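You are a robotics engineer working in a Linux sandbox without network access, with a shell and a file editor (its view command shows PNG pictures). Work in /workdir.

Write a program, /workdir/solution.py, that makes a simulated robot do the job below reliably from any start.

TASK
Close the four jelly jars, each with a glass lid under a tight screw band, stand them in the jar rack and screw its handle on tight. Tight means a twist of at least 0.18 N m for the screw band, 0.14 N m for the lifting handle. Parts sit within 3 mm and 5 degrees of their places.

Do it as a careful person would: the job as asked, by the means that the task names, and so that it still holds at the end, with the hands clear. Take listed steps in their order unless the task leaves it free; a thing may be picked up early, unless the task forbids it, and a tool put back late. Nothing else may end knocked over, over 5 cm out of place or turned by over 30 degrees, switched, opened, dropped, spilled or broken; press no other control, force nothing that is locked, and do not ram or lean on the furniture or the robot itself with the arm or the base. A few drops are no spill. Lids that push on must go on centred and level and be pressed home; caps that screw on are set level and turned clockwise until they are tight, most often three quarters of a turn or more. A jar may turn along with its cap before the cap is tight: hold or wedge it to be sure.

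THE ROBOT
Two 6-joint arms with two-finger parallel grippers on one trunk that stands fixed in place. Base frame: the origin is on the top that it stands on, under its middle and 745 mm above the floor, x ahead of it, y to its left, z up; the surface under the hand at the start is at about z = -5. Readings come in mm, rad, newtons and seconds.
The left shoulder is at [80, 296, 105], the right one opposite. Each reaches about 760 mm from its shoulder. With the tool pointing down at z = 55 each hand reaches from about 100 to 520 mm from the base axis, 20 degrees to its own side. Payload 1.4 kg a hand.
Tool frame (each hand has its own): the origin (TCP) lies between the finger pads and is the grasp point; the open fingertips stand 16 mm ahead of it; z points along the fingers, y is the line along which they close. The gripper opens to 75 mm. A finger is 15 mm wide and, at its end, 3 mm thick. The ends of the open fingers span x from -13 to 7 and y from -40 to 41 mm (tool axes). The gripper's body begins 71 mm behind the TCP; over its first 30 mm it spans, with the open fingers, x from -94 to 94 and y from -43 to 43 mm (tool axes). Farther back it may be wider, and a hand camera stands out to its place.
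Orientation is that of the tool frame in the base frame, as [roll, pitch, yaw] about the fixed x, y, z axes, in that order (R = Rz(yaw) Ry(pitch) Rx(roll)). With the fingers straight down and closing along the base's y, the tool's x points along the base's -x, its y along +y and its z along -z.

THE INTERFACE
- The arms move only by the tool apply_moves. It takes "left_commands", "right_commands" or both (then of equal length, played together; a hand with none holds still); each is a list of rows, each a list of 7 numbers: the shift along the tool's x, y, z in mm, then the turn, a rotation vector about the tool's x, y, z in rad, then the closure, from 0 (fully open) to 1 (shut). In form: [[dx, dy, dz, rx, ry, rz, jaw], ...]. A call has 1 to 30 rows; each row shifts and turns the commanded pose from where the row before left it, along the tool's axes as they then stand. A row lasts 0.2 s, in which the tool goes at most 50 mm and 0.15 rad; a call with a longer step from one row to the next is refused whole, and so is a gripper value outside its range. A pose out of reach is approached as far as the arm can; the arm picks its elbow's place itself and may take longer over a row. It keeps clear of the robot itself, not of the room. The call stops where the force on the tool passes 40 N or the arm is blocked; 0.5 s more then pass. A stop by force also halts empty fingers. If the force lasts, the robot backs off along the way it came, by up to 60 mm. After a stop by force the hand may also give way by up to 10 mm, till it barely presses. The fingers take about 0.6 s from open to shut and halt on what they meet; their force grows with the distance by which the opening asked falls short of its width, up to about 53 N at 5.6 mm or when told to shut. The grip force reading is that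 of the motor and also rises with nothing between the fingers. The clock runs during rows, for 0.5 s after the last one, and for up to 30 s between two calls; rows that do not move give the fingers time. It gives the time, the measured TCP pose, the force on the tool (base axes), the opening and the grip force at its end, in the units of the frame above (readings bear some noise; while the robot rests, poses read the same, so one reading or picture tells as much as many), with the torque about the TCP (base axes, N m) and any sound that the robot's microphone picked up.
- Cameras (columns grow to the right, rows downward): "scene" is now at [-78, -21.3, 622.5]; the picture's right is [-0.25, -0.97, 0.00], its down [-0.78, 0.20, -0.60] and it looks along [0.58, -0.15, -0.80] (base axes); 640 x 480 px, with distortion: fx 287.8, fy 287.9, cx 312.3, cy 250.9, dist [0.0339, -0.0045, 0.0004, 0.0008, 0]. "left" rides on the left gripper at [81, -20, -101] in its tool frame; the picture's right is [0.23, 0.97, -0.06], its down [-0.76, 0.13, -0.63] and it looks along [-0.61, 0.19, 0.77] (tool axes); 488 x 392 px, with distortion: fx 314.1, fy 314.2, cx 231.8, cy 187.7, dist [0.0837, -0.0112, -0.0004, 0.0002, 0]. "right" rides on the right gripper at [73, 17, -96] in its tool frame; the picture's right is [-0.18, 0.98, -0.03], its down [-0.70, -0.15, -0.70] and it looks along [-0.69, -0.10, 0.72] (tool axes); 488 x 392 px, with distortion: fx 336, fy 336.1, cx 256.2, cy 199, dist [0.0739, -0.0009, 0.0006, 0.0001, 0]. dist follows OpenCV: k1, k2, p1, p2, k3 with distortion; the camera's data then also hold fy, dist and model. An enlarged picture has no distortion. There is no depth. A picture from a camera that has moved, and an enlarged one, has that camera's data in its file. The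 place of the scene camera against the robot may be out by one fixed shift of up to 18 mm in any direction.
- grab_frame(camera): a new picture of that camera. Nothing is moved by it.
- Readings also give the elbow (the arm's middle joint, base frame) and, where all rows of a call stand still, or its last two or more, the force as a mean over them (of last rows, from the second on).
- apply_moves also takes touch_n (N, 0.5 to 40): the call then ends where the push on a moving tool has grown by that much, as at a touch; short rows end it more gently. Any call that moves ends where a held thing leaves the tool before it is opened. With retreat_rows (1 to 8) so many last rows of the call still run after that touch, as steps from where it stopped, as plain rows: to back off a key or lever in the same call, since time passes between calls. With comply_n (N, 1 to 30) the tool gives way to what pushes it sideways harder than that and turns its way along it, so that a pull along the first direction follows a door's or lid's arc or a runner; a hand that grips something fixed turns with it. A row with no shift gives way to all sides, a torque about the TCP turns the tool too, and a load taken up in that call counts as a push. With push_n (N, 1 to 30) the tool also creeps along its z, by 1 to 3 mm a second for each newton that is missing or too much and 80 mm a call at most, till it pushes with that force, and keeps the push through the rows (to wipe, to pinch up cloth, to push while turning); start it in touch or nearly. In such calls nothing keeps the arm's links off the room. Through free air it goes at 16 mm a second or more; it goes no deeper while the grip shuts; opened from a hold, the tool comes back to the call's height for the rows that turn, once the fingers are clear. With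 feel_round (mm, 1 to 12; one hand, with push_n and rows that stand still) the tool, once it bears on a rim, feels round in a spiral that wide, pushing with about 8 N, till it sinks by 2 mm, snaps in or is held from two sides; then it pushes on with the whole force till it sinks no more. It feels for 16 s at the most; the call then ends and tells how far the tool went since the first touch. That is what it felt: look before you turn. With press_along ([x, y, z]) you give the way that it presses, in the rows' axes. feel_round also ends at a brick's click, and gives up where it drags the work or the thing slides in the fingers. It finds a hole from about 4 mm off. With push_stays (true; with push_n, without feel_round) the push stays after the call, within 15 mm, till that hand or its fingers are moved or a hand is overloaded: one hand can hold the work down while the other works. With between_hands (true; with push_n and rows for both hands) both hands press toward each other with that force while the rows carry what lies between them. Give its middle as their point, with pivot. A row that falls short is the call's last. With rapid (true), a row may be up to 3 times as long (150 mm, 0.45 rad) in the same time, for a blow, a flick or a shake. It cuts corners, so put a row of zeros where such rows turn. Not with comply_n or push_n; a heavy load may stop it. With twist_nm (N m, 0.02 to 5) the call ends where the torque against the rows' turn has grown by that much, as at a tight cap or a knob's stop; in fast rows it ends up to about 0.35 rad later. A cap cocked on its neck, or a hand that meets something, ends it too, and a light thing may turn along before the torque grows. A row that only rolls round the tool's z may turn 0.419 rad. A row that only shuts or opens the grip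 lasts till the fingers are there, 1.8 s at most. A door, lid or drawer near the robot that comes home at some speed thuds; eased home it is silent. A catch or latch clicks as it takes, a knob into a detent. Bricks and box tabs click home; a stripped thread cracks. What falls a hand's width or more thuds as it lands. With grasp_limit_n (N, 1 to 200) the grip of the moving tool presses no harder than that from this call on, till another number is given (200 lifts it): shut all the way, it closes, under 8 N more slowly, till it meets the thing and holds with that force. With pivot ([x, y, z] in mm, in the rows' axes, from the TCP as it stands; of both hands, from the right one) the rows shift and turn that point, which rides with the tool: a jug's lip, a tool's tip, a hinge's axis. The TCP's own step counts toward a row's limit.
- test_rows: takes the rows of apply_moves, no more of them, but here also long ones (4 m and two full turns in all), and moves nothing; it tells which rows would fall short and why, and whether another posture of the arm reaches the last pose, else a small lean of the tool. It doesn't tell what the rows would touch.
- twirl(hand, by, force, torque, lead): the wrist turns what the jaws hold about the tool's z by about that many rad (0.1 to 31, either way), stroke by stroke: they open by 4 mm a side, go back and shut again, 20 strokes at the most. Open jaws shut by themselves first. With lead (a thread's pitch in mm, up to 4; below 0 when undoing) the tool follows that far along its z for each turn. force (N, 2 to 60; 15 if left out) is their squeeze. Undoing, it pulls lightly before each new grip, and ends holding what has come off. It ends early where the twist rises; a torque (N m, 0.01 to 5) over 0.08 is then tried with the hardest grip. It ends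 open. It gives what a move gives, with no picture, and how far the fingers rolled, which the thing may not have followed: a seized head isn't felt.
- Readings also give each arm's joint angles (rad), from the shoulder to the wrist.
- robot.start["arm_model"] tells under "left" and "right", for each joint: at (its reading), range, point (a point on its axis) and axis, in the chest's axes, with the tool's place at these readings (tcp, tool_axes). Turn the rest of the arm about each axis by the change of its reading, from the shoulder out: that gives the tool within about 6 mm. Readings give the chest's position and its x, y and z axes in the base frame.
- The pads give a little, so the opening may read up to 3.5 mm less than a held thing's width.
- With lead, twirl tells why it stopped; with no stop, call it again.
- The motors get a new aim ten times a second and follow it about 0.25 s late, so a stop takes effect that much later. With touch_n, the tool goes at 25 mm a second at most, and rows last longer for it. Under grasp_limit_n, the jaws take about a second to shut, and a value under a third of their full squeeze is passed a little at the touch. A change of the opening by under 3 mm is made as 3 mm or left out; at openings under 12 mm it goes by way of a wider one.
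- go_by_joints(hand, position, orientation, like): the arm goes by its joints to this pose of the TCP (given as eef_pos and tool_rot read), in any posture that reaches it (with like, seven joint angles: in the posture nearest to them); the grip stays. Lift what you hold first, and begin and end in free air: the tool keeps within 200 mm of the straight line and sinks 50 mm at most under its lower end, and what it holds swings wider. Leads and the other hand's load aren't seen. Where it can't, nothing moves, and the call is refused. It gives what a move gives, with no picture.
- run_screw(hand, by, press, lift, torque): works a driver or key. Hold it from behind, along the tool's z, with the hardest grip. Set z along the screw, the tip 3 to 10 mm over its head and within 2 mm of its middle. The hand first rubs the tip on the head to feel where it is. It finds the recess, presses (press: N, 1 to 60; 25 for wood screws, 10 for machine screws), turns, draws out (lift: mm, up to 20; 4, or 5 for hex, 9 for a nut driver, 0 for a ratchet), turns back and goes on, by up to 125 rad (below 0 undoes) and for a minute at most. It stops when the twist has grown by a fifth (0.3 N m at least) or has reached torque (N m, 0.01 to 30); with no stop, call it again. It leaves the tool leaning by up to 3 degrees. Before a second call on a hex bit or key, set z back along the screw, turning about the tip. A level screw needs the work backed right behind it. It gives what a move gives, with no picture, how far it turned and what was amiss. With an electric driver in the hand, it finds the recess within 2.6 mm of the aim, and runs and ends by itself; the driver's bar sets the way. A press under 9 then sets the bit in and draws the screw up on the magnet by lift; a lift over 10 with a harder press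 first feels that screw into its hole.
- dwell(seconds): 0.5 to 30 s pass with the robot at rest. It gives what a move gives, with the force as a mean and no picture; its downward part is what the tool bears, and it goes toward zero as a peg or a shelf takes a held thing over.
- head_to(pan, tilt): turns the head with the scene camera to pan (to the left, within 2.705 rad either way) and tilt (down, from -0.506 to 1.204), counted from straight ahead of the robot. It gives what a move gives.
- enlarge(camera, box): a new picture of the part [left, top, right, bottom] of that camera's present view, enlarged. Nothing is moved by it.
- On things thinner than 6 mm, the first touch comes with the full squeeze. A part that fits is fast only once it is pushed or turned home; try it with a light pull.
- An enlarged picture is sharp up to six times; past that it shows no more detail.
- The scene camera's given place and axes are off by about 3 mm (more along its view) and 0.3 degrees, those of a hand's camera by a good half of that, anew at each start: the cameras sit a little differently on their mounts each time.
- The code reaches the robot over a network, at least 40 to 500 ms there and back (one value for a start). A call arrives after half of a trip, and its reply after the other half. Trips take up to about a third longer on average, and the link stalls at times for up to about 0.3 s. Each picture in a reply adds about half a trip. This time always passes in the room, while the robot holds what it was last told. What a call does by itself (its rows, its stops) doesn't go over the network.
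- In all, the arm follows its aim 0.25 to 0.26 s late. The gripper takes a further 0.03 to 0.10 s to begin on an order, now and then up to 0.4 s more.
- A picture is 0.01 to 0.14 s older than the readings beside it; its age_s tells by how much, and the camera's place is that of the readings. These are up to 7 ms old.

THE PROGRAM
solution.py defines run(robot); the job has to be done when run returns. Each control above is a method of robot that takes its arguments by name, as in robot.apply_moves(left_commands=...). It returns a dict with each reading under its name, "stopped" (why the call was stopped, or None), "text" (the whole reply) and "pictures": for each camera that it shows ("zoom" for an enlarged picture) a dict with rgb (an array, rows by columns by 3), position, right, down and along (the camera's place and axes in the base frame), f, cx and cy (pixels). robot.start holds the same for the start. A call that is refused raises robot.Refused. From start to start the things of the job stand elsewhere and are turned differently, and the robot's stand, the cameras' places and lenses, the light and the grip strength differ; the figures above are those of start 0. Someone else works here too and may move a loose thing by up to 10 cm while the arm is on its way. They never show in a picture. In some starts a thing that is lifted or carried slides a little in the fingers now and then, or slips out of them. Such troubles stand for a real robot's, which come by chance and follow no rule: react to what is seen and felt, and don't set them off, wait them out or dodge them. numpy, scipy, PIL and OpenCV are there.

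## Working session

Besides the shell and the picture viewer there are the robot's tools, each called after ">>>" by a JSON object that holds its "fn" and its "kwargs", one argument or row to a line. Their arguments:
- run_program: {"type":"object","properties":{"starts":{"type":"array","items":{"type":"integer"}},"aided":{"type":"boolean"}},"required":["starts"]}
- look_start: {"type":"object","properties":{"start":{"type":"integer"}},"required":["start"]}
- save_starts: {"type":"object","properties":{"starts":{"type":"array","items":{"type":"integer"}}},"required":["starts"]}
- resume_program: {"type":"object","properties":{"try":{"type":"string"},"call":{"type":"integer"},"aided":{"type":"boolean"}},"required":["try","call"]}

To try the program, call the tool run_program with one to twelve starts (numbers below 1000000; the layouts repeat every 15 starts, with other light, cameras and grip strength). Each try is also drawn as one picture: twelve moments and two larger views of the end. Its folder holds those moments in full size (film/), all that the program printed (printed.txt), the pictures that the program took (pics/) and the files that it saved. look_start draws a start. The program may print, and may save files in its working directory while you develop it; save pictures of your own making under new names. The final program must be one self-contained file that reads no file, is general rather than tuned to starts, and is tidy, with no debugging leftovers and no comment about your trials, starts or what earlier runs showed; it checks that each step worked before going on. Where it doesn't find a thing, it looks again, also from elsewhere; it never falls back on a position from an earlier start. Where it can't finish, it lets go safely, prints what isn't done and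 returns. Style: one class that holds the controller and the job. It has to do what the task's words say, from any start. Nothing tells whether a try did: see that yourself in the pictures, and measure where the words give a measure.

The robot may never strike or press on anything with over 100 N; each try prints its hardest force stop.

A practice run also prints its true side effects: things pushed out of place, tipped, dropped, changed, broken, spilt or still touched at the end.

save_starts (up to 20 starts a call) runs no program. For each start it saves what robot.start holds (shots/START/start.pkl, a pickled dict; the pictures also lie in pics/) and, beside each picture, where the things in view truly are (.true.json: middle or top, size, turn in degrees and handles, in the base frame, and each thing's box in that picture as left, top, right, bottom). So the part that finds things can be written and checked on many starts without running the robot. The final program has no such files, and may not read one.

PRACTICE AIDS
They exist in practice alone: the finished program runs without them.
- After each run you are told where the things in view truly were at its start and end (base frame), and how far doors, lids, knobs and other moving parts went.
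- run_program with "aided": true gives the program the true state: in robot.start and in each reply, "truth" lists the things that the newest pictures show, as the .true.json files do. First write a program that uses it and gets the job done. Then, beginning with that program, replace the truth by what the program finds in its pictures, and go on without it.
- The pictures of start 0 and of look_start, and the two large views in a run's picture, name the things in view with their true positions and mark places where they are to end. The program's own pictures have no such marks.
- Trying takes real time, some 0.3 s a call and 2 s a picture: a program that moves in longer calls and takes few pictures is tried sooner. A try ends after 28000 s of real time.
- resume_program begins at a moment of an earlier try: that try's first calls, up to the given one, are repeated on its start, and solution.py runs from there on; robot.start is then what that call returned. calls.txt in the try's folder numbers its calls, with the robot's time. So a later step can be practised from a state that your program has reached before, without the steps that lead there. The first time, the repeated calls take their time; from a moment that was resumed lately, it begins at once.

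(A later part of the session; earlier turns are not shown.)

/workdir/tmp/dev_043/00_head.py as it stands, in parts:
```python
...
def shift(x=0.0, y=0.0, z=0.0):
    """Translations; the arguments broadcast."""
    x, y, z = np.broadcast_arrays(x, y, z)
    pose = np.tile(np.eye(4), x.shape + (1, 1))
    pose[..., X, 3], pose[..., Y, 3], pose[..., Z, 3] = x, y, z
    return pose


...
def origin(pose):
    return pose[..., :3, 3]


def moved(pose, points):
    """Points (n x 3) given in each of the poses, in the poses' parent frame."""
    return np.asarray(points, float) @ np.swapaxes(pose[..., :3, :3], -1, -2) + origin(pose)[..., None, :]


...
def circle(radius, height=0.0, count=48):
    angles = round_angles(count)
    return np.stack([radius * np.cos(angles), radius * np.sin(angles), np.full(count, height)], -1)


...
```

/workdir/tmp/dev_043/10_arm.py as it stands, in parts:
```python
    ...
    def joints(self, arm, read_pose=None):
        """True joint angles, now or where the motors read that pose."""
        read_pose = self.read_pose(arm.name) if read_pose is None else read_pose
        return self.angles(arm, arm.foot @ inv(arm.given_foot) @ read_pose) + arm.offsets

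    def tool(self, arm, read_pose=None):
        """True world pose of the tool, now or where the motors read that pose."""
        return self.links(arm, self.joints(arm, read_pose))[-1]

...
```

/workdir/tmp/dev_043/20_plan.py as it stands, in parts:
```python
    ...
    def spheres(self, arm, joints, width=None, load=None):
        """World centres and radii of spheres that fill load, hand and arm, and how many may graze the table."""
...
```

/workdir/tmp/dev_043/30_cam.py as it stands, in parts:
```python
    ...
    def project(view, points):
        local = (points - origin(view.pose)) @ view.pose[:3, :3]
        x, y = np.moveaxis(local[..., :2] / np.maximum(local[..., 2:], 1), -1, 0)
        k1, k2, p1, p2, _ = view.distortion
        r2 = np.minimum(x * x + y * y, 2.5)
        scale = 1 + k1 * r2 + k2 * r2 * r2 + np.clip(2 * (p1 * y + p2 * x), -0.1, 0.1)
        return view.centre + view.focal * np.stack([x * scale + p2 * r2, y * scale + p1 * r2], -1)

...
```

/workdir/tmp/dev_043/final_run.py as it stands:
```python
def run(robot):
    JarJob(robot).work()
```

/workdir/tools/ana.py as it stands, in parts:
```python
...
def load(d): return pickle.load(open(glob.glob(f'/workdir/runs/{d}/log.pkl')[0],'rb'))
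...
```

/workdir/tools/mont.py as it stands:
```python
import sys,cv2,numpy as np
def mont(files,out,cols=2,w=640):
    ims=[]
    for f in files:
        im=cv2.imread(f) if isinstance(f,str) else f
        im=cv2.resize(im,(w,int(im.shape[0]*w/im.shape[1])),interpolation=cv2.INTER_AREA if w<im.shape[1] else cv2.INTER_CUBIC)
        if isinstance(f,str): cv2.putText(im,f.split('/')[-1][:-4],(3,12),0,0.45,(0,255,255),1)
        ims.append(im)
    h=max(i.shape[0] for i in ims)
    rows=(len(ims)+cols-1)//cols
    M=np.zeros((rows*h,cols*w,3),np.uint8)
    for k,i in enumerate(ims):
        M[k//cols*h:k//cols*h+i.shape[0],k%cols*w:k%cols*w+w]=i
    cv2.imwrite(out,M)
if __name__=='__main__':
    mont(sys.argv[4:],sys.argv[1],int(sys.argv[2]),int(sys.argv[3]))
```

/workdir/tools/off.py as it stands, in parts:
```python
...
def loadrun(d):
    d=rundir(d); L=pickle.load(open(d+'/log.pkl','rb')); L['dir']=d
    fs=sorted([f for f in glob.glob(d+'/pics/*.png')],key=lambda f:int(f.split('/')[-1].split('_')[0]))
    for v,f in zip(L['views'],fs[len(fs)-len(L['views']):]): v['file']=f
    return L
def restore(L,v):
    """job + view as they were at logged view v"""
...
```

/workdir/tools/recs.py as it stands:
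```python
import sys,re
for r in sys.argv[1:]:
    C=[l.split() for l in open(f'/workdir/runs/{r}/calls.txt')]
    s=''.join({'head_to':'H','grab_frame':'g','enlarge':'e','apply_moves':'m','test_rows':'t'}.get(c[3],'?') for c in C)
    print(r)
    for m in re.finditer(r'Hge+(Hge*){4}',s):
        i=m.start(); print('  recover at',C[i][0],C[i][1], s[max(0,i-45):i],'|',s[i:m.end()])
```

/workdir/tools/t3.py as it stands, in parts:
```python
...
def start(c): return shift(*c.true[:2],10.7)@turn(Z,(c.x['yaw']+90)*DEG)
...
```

```bash
cd /workdir && sed -n 450,500p runs/043_start126/calls.txt | tr '\n' ';'; echo; ls runs/043_start126/pics | grep png | awk -F_ '$1>=440 && $1<=500' | tr '\n' ' '; cd runs/043_start126/pics; python /workdir/tools/mont.py /workdir/tmp/m.png 3 480 $(ls | grep png | awk -F_ '$1>=462 && $1<=490' | head -4) $(ls | grep png | awk -F_ '$1>=485 && $1<=492' | head -5)
```

```text
450 829.4 s apply_moves;451 829.5 s enlarge;452 829.7 s grab_frame;453 829.8 s enlarge;454 832.2 s apply_moves;455 833.4 s apply_moves;456 834.6 s apply_moves;457 838.0 s apply_moves;458 838.1 s enlarge;459 840.0 s apply_moves;460 841.4 s apply_moves;461 842.7 s apply_moves;462 842.8 s enlarge;463 843.0 s grab_frame;464 844.1 s head_to;465 844.2 s grab_frame;466 852.0 s apply_moves;467 852.0 s enlarge;468 852.3 s grab_frame;469 853.6 s apply_moves;470 855.4 s apply_moves;471 856.8 s apply_moves;472 857.8 s apply_moves;473 863.4 s apply_moves;474 864.4 s apply_moves;475 865.7 s head_to;476 865.8 s grab_frame;477 865.9 s enlarge;478 867.4 s head_to;479 867.5 s grab_frame;480 869.1 s head_to;481 869.2 s grab_frame;482 871.2 s head_to;483 871.3 s grab_frame;484 872.9 s head_to;485 873.0 s grab_frame;486 878.5 s apply_moves;487 878.5 s enlarge;488 878.8 s grab_frame;489 880.1 s apply_moves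;490 881.5 s apply_moves;491 882.7 s apply_moves;492 883.9 s apply_moves;493 885.5 s apply_moves;494 886.9 s apply_moves;495 895.3 s apply_moves;496 901.9 s apply_moves;497 902.9 s apply_moves;498 903.0 s enlarge;499 903.2 s grab_frame;500 903.3 s enlarge;
446_zoom.png 452_scene.png 455_zoom.png 456_left.png 465_zoom.png 471_scene.png 473_zoom.png 474_left.png 481_zoom.png 482_left.png 483_zoom.png 489_zoom.png 492_zoom.png 493_left.png 494_zoom.png 500_zoom.png 
```

View /workdir/tmp/m.png

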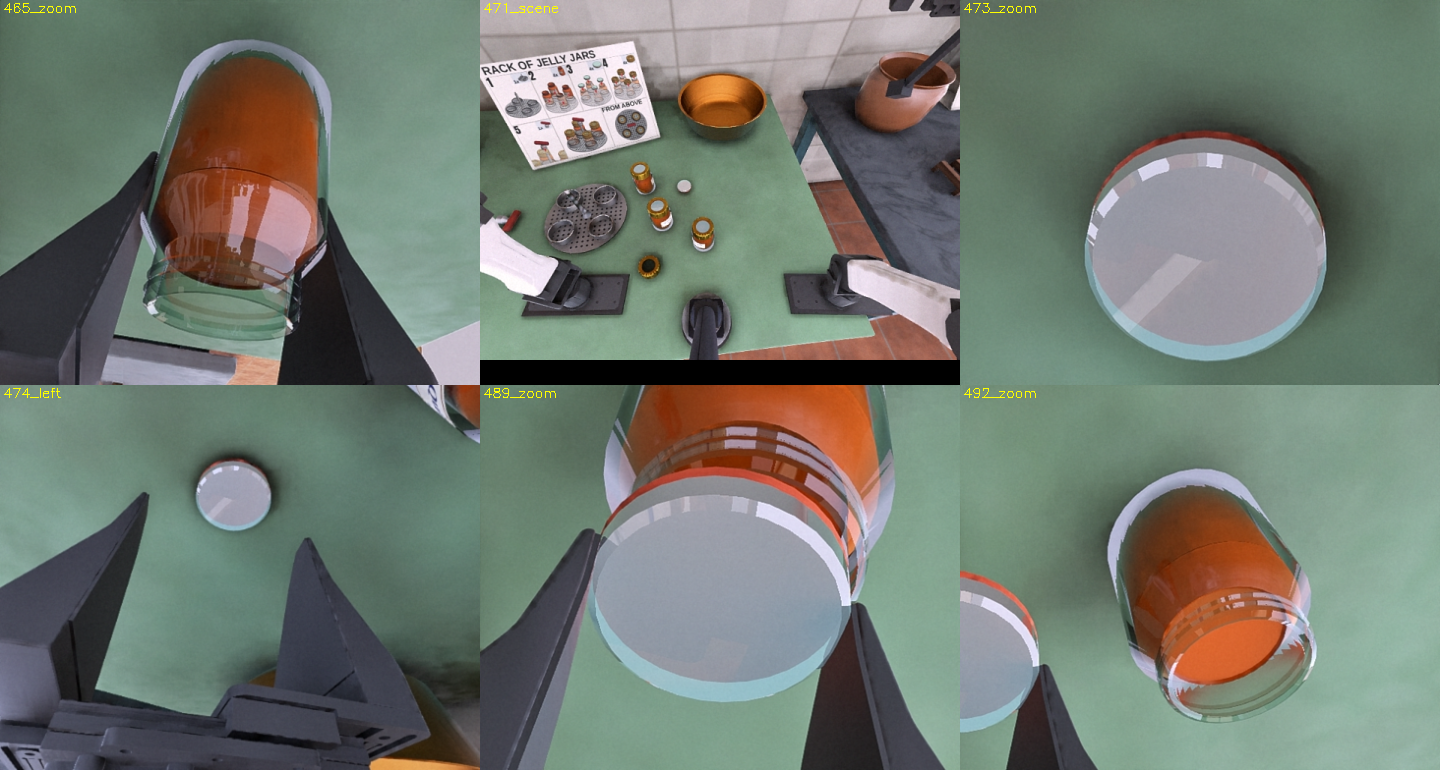

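```bash
cd /workdir && cat > tools/callpics.py <<'E'
import sys,glob,os,subprocess
r,a,b=sys.argv[1],int(sys.argv[2]),int(sys.argv[3])
d=f'/workdir/runs/{r}'
C=[l.split() for l in open(d+'/calls.txt')]
n=0; out=[]
for c in C:
    n+=2 if c[3]=='head_to' else 0 if c[3]=='test_rows' else 1
    if c[3] in('grab_frame','enlarge') and a<=int(c[0])<=b:
        f=glob.glob(f'{d}/pics/{n:03d}_*.png'); print(c[0],n,[os.path.basename(x) for x in f]); out+=f
subprocess.run(['python','/workdir/tools/mont.py','/workdir/tmp/m.png','3','480']+out[:9])
E
python tools/callpics.py 043_start126 462 488
```

```text
462 485 []
463 486 []
465 489 ['489_zoom.png']
467 491 []
468 492 ['492_zoom.png']
476 501 []
477 502 []
479 505 ['505_left.png']
481 508 []
483 511 []
485 514 []
487 516 []
488 517 []
```

View /workdir/tmp/m.png

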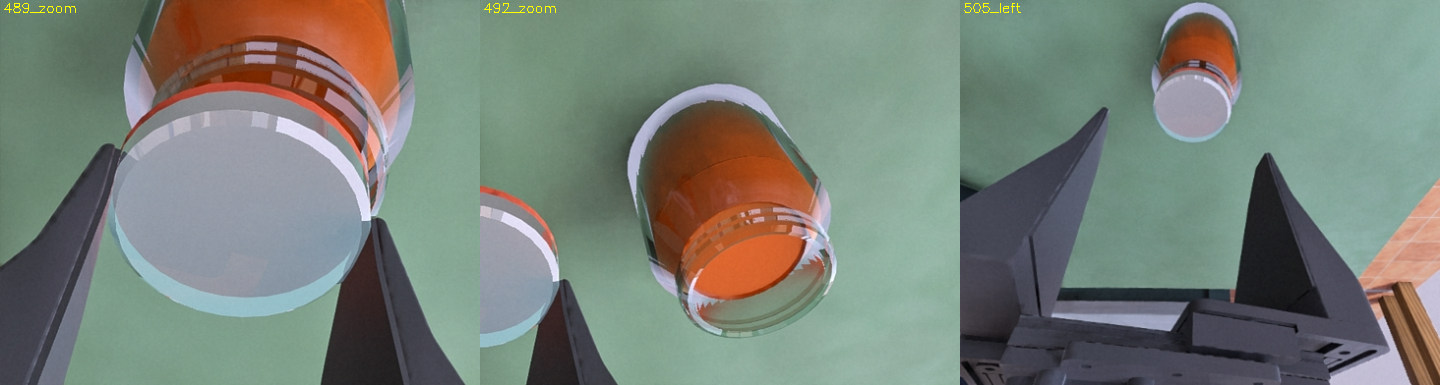

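```bash
cd /workdir && cat > tools/callpics.py <<'E'
import sys,glob,os,subprocess,json
r,a,b=sys.argv[1],int(sys.argv[2]),int(sys.argv[3])
d=f'/workdir/runs/{r}'
C=[int(l.split()[0]) for l in open(d+'/calls.txt') if l.split()[3] in('grab_frame','enlarge')]
P=sorted((f for f in glob.glob(d+'/pics/*.png') if not os.path.basename(f).startswith('000_')),key=lambda f:int(os.path.basename(f).split('_')[0]))
assert len(C)==len(P),(len(C),len(P))
out=[]
for c,f in zip(C,P):
    if a<=c<=b:
        j=json.load(open(f[:-3]+'json')); print(c,os.path.basename(f),j.get('position'),j.get('along')); out.append(f)
subprocess.run(['python','/workdir/tools/mont.py','/workdir/tmp/m.png','4','380']+out[:12])
E
python tools/callpics.py 043_start126 465 488
```

```text
465 507_scene.png [-76.8, -0.0, 620.7] [0.5819, -0.0002, -0.8133]
467 509_zoom.png [49.3, 188.9, 162.0] [0.584, -0.3194, -0.7462]
468 510_left.png [49.3, 188.9, 162.0] [0.5839, -0.3193, -0.7464]
476 518_scene.png [-83.3, 32.2, 620.7] [0.5365, 0.2254, -0.8132]
477 519_zoom.png [-83.3, 32.2, 620.7] [0.5365, 0.2254, -0.8132]
479 521_scene.png [-76.8, -0.1, 620.7] [0.5819, -0.0009, -0.8132]
481 523_scene.png [-93.7, -50.2, 620.7] [0.4639, -0.3514, -0.8132]
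483 525_scene.png [-93.8, 50.4, 620.7] [0.4633, 0.3523, -0.8131]
485 527_scene.png [-76.8, -0.0, 620.7] [0.5821, -0.0001, -0.8131]
487 529_zoom.png [122.6, 221.0, 176.2] [0.0075, -0.6788, -0.7342]
488 530_left.png [122.6, 221.0, 176.2] [0.0075, -0.6787, -0.7344]
```

View /workdir/tmp/m.png

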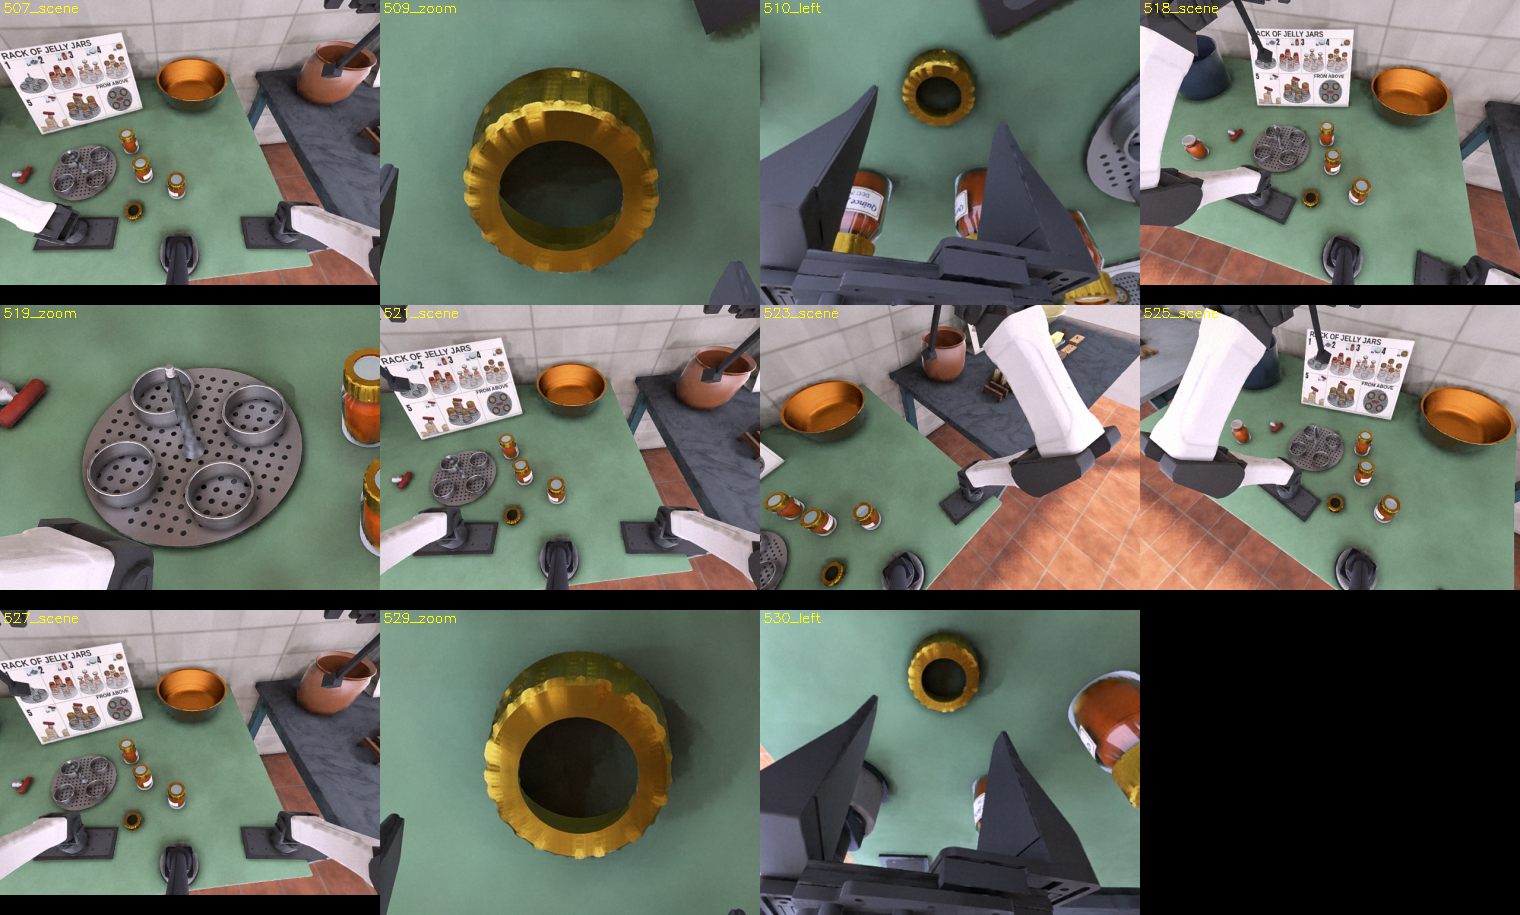

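```bash
cd /workdir && cat > solution.py <<'E'
def run(robot):
    print(robot.start['text'][:900])
    robot.head_to(pan=0.4,tilt=1.1)
    r=robot.grab_frame(camera='scene')
    print([(t['name'][-6:],[round(x) for x in t['centre']]) for t in r['truth']])
    robot.enlarge(camera='scene',box=[220,150,460,330])
    robot.grab_frame(camera='left')
    raise SystemError('practice only')
E
```

```text
(no output)
```

>>> {"fn": "resume_program", "kwargs": {
  "try": "043_start126",
  "call": 470,
  "aided": true
}}

```text
start 126: the program crashed; ended at 857 s after 4 calls; force stops 1, the hardest at 45 N; side effects: jr band1 is still touched; picture: runs/044_start126/film.png
truly, at the start (base frame, mm): jar rack middle [265.0, 339.0, 61.0], turned -82.0 degrees; quince jelly jar middle [264.0, 627.0, 37.0], turned -78.0 degrees; glass lid middle [361.0, 69.0, 3.0], turned 171.0 degrees; quince jelly jar middle [50.0, 578.0, 37.0], turned 41.0 degrees; glass lid middle [198.0, -73.0, 3.0], turned -158.0 degrees; quince jelly jar middle [129.0, 814.0, 37.0], turned 171.0 degrees; glass lid middle [296.0, 21.0, 3.0], turned -23.0 degrees; quince jelly jar middle [180.0, 722.0, 37.0], turned -103.0 degrees; glass lid middle [374.0, -64.0, 3.0], turned -37.0 degrees; screw band middle [118.0, 49.0, 6.0], turned -139.0 degrees; screw band middle [249.0, 131.0, 6.0], turned 44.0 degrees; screw band middle [340.0, 202.0, 6.0], turned -99.0 degrees; screw band middle [117.0, 141.0, 6.0], turned -62.0 degrees; lifting handle middle [248.0, 547.0, 6.0], turned -4.0 degrees; leaflet middle [598.0, 398.0, 128.0], turned -69.0 degrees; copper preserving pan middle [674.0, -55.0, 49.0], turned -62.0 degrees
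truly, at the end (base frame, mm): jar rack middle [265.0, 339.0, 61.0], turned -82.0 degrees; quince jelly jar middle [363.0, 187.0, 37.0], turned 29.0 degrees; quince jelly jar middle [254.0, 123.0, 37.0], turned -27.0 degrees; quince jelly jar middle [123.0, 606.0, 37.0], turned -173.0 degrees; glass lid middle [185.0, 10.0, 79.0], turned 64.0 degrees; quince jelly jar middle [185.0, 8.0, 37.0], turned -133.0 degrees; glass lid middle [362.0, 188.0, 79.0], turned 119.0 degrees; screw band middle [185.0, 8.0, 79.0], turned -104.0 degrees; screw band middle [363.0, 187.0, 79.0], turned -8.0 degrees; screw band middle [118.0, 145.0, 6.0], turned -63.0 degrees; lifting handle middle [248.0, 547.0, 6.0], turned -4.0 degrees
t: 855.4
left_eef_pos: [134.3, 148.4, 31.1]
left_tool_rot: [3.054, 0.014, 2.37]
left_contact_force: [-2.1, -0.8, 4.1]
left_wrist_torque: [-0.06, -0.67, -0.1]
left_grip_width: 74.8
left_grip_force: 0.1
left_joint angles: [1.114, -0.15, 0.0, 2.346, 0.962, 1.658, 0.344]
left_elbow: [51.1, 318.1, 365.8]
right_eef_pos: [351.5, -301.9, 503.9]
right_tool_rot: [0.006, 1.461, 0.0]
right_contact_force: [0.3, 0.1, -0.3]
right_wrist_torque: [-0.03, -0.02, 0.02]
right_grip_width: 75.0
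right_grip_force: 0.1
right_joint angles: [-0.01, -0.548, 0.0, 1.501, 0.506, 1.564, 0.002]
right_elbow: [-57.1, -299.0, 330.1]
left joints allow a turn about the tool's z of: [2.094, -1.745]
chest position: [0.1, 0.1, 105.1]
chest axes: [[1.0, 0.0, 0.0], [0.0, 1.0, 0.0], [0.0, 0.0, 1.0]]
head pan, tilt: [0.0, 0.949]
stops so far: 1, the hardest at 45 N
stopped in row 4 (left hand): the force on the tool passed its limit
[('r rack', [265, 339, 61]), ('ly jar', [123, 606, 37]), ('ss lid', [185, 10, 79]), ('ly jar', [185, 8, 37]), ('ss lid', [362, 188, 79]), ('w band', [185, 8, 79]), ('w band', [363, 187, 79]), ('w band', [118, 145, 6]), ('handle', [248, 547, 6])]
Traceback (most recent call last):
  File "solution.py", line 8, in run
    raise SystemError('practice only')
SystemError: practice only
```

```bash
cd /workdir && cp tmp/solution_043.py solution.py; ls runs/044_start126/pics | tail -8; cd runs/044_start126/pics; python /workdir/tools/mont.py /workdir/tmp/m.png 2 640 $(ls | grep png | sort -n | tail -3)
```

```text
524_scene.json
524_scene.png
525_zoom.json
525_zoom.png
526_left.json
526_left.png
```

View /workdir/tmp/m.png

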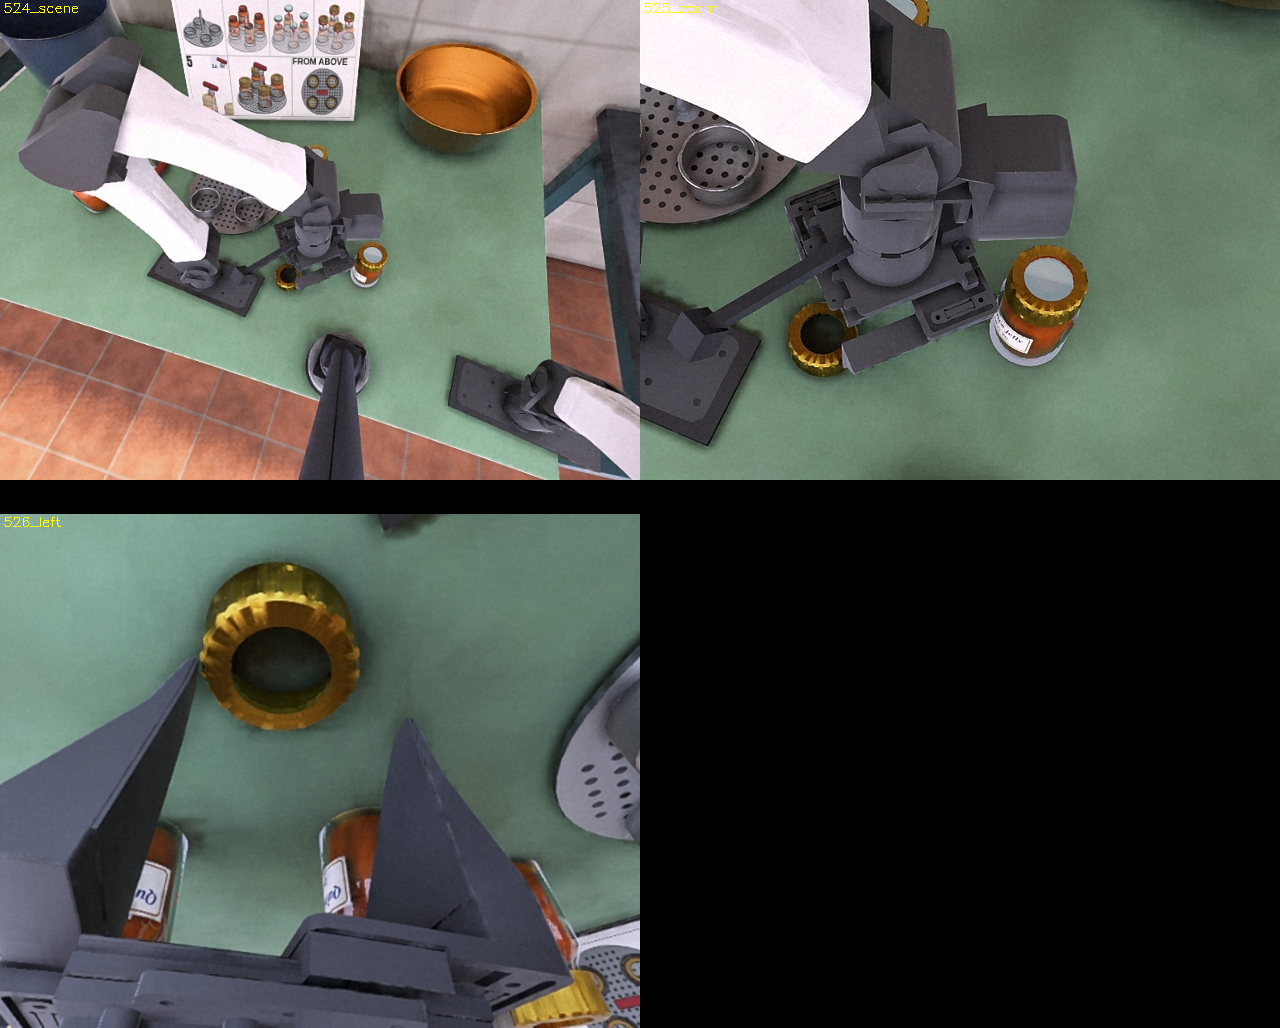

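```bash
cd /workdir/tools && cat off.py | head -40; cat > handfit.py <<'E'
from off import *
import sys,glob,os
tiles=[]
for run in sys.argv[1:]:
    L=loadrun(run)
    for v in L['views']:
        if v['name']!='scene' or v['point'] is not None or v['n']<100: continue
        j,view=restore(L,v)
        for arm in j.arms:
            T=j.tool(arm)
            if T[2,3]>250 or arm.width<70: continue
            c,r,_=j.spheres(arm,j.joints(arm)); p=j.project(view,origin(T@shift(-40,0,-60))[None])[0]
            d=norm(origin(T)-origin(view.pose))
            if 60<p[0]<580 and 60<p[1]<420: tiles.append((d,run,v['n'],view,c,r,p,j,T))
tiles.sort(key=lambda t:t[0]); out=[]
for d,run,n,view,c,r,p,j,T in tiles[:9]:
    x0,y0=(p-55).astype(int); im=cv2.resize(view.rgb[y0:y0+110,x0:x0+110,::-1],None,fx=4.5,fy=4.5,interpolation=cv2.INTER_CUBIC)
    im=np.clip((im/255.)**.6*255,0,255).astype(np.uint8)
    for k,(cc,rr) in enumerate(zip(c,r)):
        if k<16 or k>27: continue
        q=(j.project(view,cc[None])[0]-(x0,y0)+.5)*4.5; z=moved(inv(view.pose),[cc])[0,2]
        cv2.circle(im,tuple(q.astype(int)),int(rr*view.focal[0]/z*4.5),(0,255,255),1)
    for y in(-62,62):
        q=(j.project(view,origin(T@shift(-95,y,-70))[None])[0]-(x0,y0)+.5)*4.5; cv2.circle(im,tuple(q.astype(int)),3,(0,0,255) if y>0 else (255,0,0),-1)
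    cv2.putText(im,f'{run} {n}',(3,14),0,.5,(0,255,255)); out.append(im)
cv2.imwrite('/workdir/tmp/m.png',np.vstack([np.hstack(out[i:i+3]) for i in(0,3,6)]))
E
python handfit.py 042_start113 042_start115 042_start112
```

```text
"""offline helpers: load the dev program as module M"""
import sys,glob,pickle,json,types,cv2,time,copy,os
import numpy as np
sys.path.insert(0,'/workdir/tools')
from mont import mont
src=''.join(open(f).read() for f in sorted(glob.glob('/workdir/dev/[0-9]*.py')))
open('/workdir/tmp/main_all.py','w').write(src)
exec(compile(src,'/workdir/tmp/main_all.py','exec'))
np.set_printoptions(precision=2,suppress=True,linewidth=220)
if os.path.exists('/workdir/tmp/m.png'): os.remove('/workdir/tmp/m.png')
def fromshot(s):
    st=pickle.load(open(f'/workdir/shots/{s}/start.pkl','rb'))
    return JarJob(SimpleNamespace(start=st))
def rundir(d): return sorted(glob.glob(f'/workdir/runs/{d}'))[-1]
def loadrun(d):
    d=rundir(d); L=pickle.load(open(d+'/log.pkl','rb')); L['dir']=d
    fs=sorted([f for f in glob.glob(d+'/pics/*.png')],key=lambda f:int(f.split('/')[-1].split('_')[0]))
    for v,f in zip(L['views'],fs[len(fs)-len(L['views']):]): v['file']=f
    return L
def restore(L,v):
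    """job + view as they were at logged view v"""
    j=JarJob.__new__(JarJob); vars(j).update(copy.deepcopy(v['state'])); j.random=np.random.default_rng(0)
    vars(j).setdefault('table_colours',{})
    for a in j.arms:
        vars(a).setdefault('hemmed_in',0)
        if not hasattr(a,'foot'): a.given_foot=shift(60.,-300.*a.side,105.); a.foot=shift_to(a.base_shift)@a.given_foot
    for t in j.things: vars(t).setdefault('stage',0)
    w=SimpleNamespace(**{k:v[k] for k in ('size','given','pose','focal','centre','distortion')})
    w.rgb=cv2.imread(v['file'])[:,:,::-1].copy()
    w.arm={a.name:a for a in j.arms}.get(v['name'])
    if not hasattr(j,'scene_lift'): j.scene_lift=j.scene_shift[2]
    j.lenses={k:SimpleNamespace(**x,rgb=np.zeros((*x['size'][::-1],3),np.uint8)) for k,x in L['lenses'].items()}
    w.visible=j.unhidden(w)
    return j,w
def bgr(v): return np.ascontiguousarray(v.rgb[:,:,::-1])
def dots(j,v,im,P,c=(0,255,255),r=1):
    for u in j.project(v,np.asarray(P,float).reshape(-1,3)): cv2.circle(im,tuple(int(round(a)) for a in np.clip(u,-999,9999)),r,c,-1)
def kindof(t): return t['name'].split()[-1]
```

View /workdir/tmp/m.png

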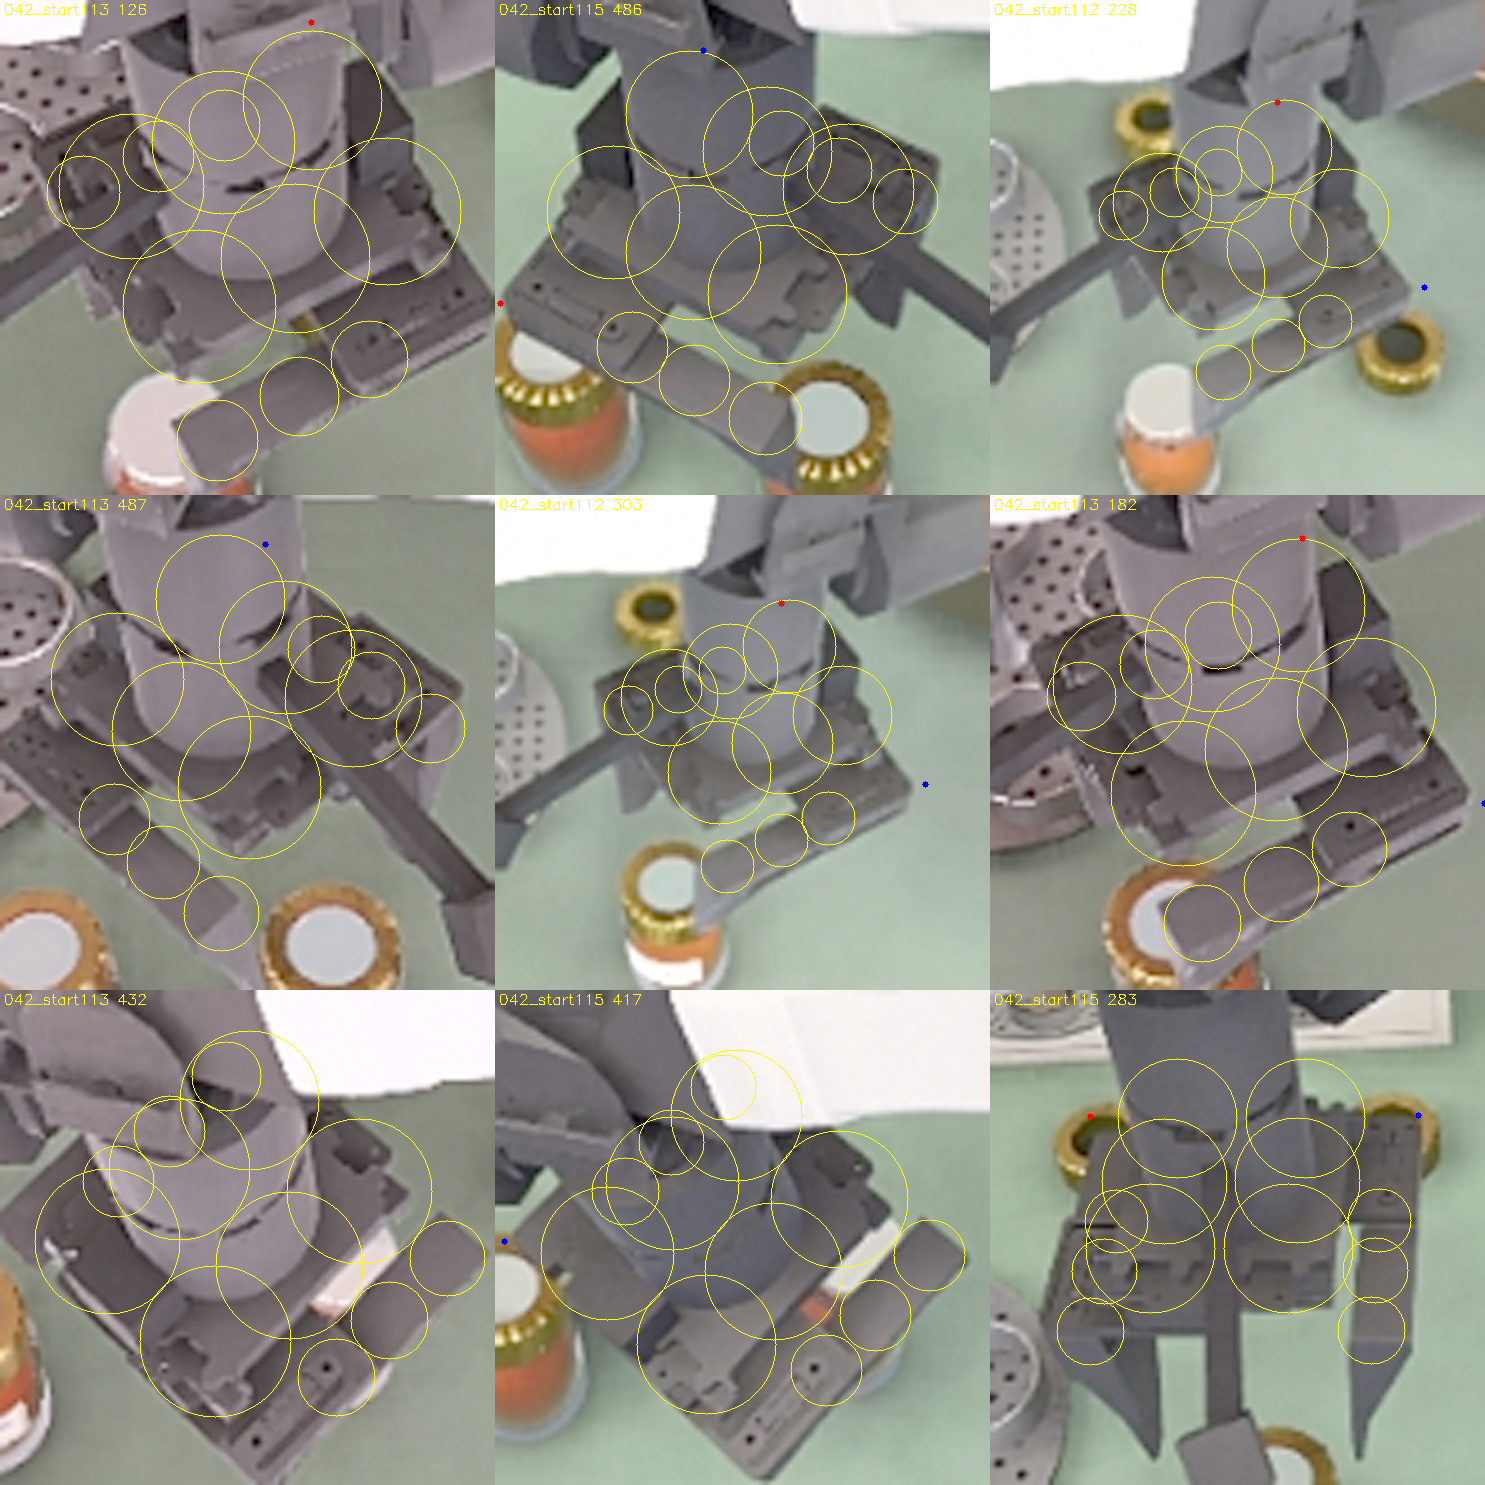

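```bash
cd /workdir; sed -n 540,625p runs/043_start135/calls.txt | awk '{printf "%s:%s:%s ",$1,$2,substr($4,1,1)}'; echo; python tools/callpics.py 043_start135 548 575
```

```text
540:1074.8:a 541:1075.1:e 542:1076.7:a 543:1080.2:a 544:1082.0:a 545:1083.5:a 546:1084.7:h 547:1084.9:g 548:1091.5:a 549:1095.6:a 550:1095.8:e 551:1096.2:g 552:1097.7:a 553:1099.3:a 554:1100.6:a 555:1102.5:a 556:1104.0:a 557:1107.9:a 558:1109.0:a 559:1110.5:a 560:1114.5:a 561:1115.9:h 562:1116.1:g 563:1116.5:e 564:1118.0:h 565:1118.2:g 566:1119.5:e 567:1120.0:e 568:1120.9:e 569:1121.8:e 570:1124.1:h 571:1124.3:g 572:1126.5:h 573:1126.8:g 574:1128.6:h 575:1128.8:g 576:1133.4:a 577:1133.6:e 578:1134.0:g 579:1135.5:a 580:1137.0:a 581:1138.4:a 582:1139.7:a 583:1141.7:a 584:1143.2:a 585:1147.6:a 586:1147.8:g 587:1148.2:e 588:1150.2:a 589:1151.6:a 590:1153.0:a 591:1159.1:a 592:1159.3:e 593:1161.1:a 594:1162.6:a 595:1163.8:h 596:1164.0:g 597:1169.9:a 598:1170.1:e 599:1170.5:g 600:1172.0:a 601:1173.5:a 602:1174.8:a 603:1176.2:a 604:1178.1:a 605:1179.6:a 606:1182.0:a 607:1183.2:a 608:1184.7:a 609:1188.5:a 610:1189.8:h 611:1190.0:g 612:1190.4:e 613:1191.9:h 614:1192.1:g 615:1193.5:e 616:1193.9:e 617:1194.9:e 618:1195.7:e 619:1198.1:h 620:1198.4:g 621:1200.6:h 622:1200.8:g 623:1202.6:h 624:1202.8:g 625:1208.0:a 
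550 592_zoom.png [179.5, -417.1, 219.0] [0.1931, -0.8088, -0.5555]
551 593_right.png [179.5, -417.1, 219.0] [0.1932, -0.8089, -0.5554]
562 604_scene.png [-77.7, -12.2, 620.7] [0.5749, -0.0856, -0.8137]
563 605_zoom.png [-77.7, -12.2, 620.7] [0.5749, -0.0856, -0.8137]
565 607_scene.png [-76.8, 0.1, 620.7] [0.5812, 0.0008, -0.8137]
566 608_zoom.png [-76.8, 0.1, 620.7] [0.5812, 0.0008, -0.8137]
567 609_zoom.png [-76.8, 0.1, 620.7] [0.5812, 0.0008, -0.8137]
568 610_zoom.png [-76.8, 0.1, 620.7] [0.5812, 0.0008, -0.8137]
569 611_zoom.png [-76.8, 0.1, 620.7] [0.5812, 0.0008, -0.8137]
571 613_scene.png [-93.8, -50.3, 620.7] [0.4629, -0.3515, -0.8137]
573 615_scene.png [-93.8, 50.3, 620.7] [0.4628, 0.3518, -0.8136]
575 617_scene.png [-76.8, -0.0, 620.7] [0.5814, 0.0002, -0.8136]
```

View /workdir/tmp/m.png

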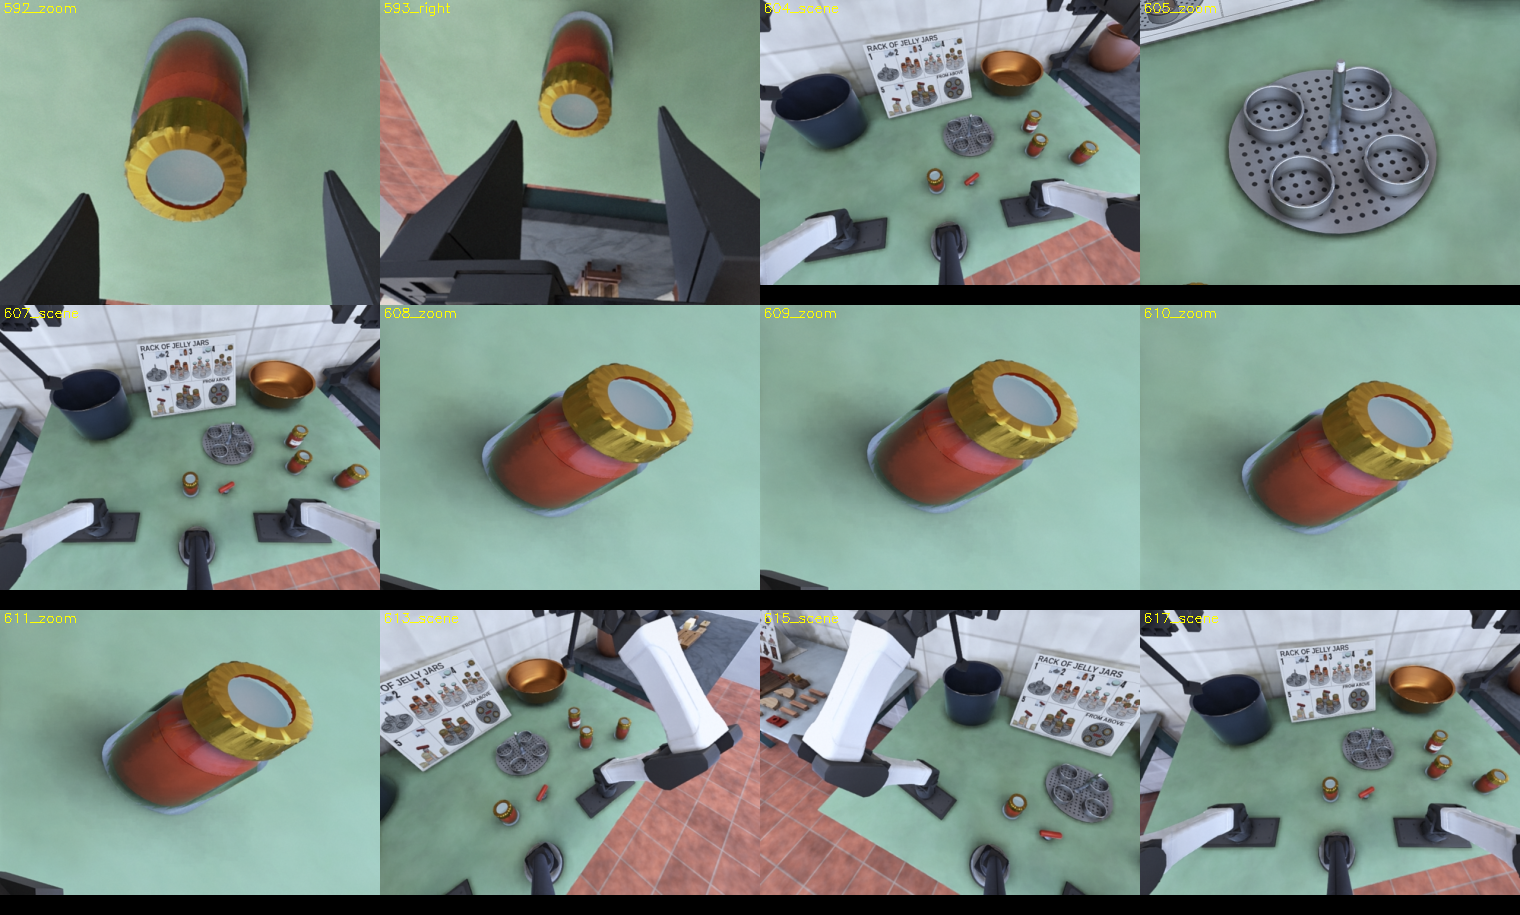

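```bash
cd /workdir && cmp solution.py tmp/solution_043.py && echo same && diff -r dev tmp/dev_043 -x __pycache__ && echo devsame; python tools/callpics.py 043_start135 596 620
```

```text
same
devsame
596 638_scene.png [-76.8, -0.0, 620.7] [0.5814, 0.0002, -0.8136]
598 640_zoom.png [199.2, -272.9, 197.4] [0.4058, -0.7166, -0.5673]
599 641_right.png [199.2, -272.9, 197.3] [0.4058, -0.7168, -0.567]
611 653_scene.png [-77.7, -12.2, 620.7] [0.5751, -0.0855, -0.8136]
612 654_zoom.png [-77.7, -12.2, 620.7] [0.5751, -0.0855, -0.8136]
614 656_scene.png [-76.8, -0.1, 620.7] [0.5814, -0.0005, -0.8136]
615 657_zoom.png [-76.8, -0.1, 620.7] [0.5814, -0.0005, -0.8136]
616 658_zoom.png [-76.8, -0.1, 620.7] [0.5814, -0.0005, -0.8136]
617 659_zoom.png [-76.8, -0.1, 620.7] [0.5814, -0.0005, -0.8136]
618 660_zoom.png [-76.8, -0.1, 620.7] [0.5814, -0.0005, -0.8136]
620 662_scene.png [-93.7, -50.3, 620.7] [0.4631, -0.3515, -0.8136]
```

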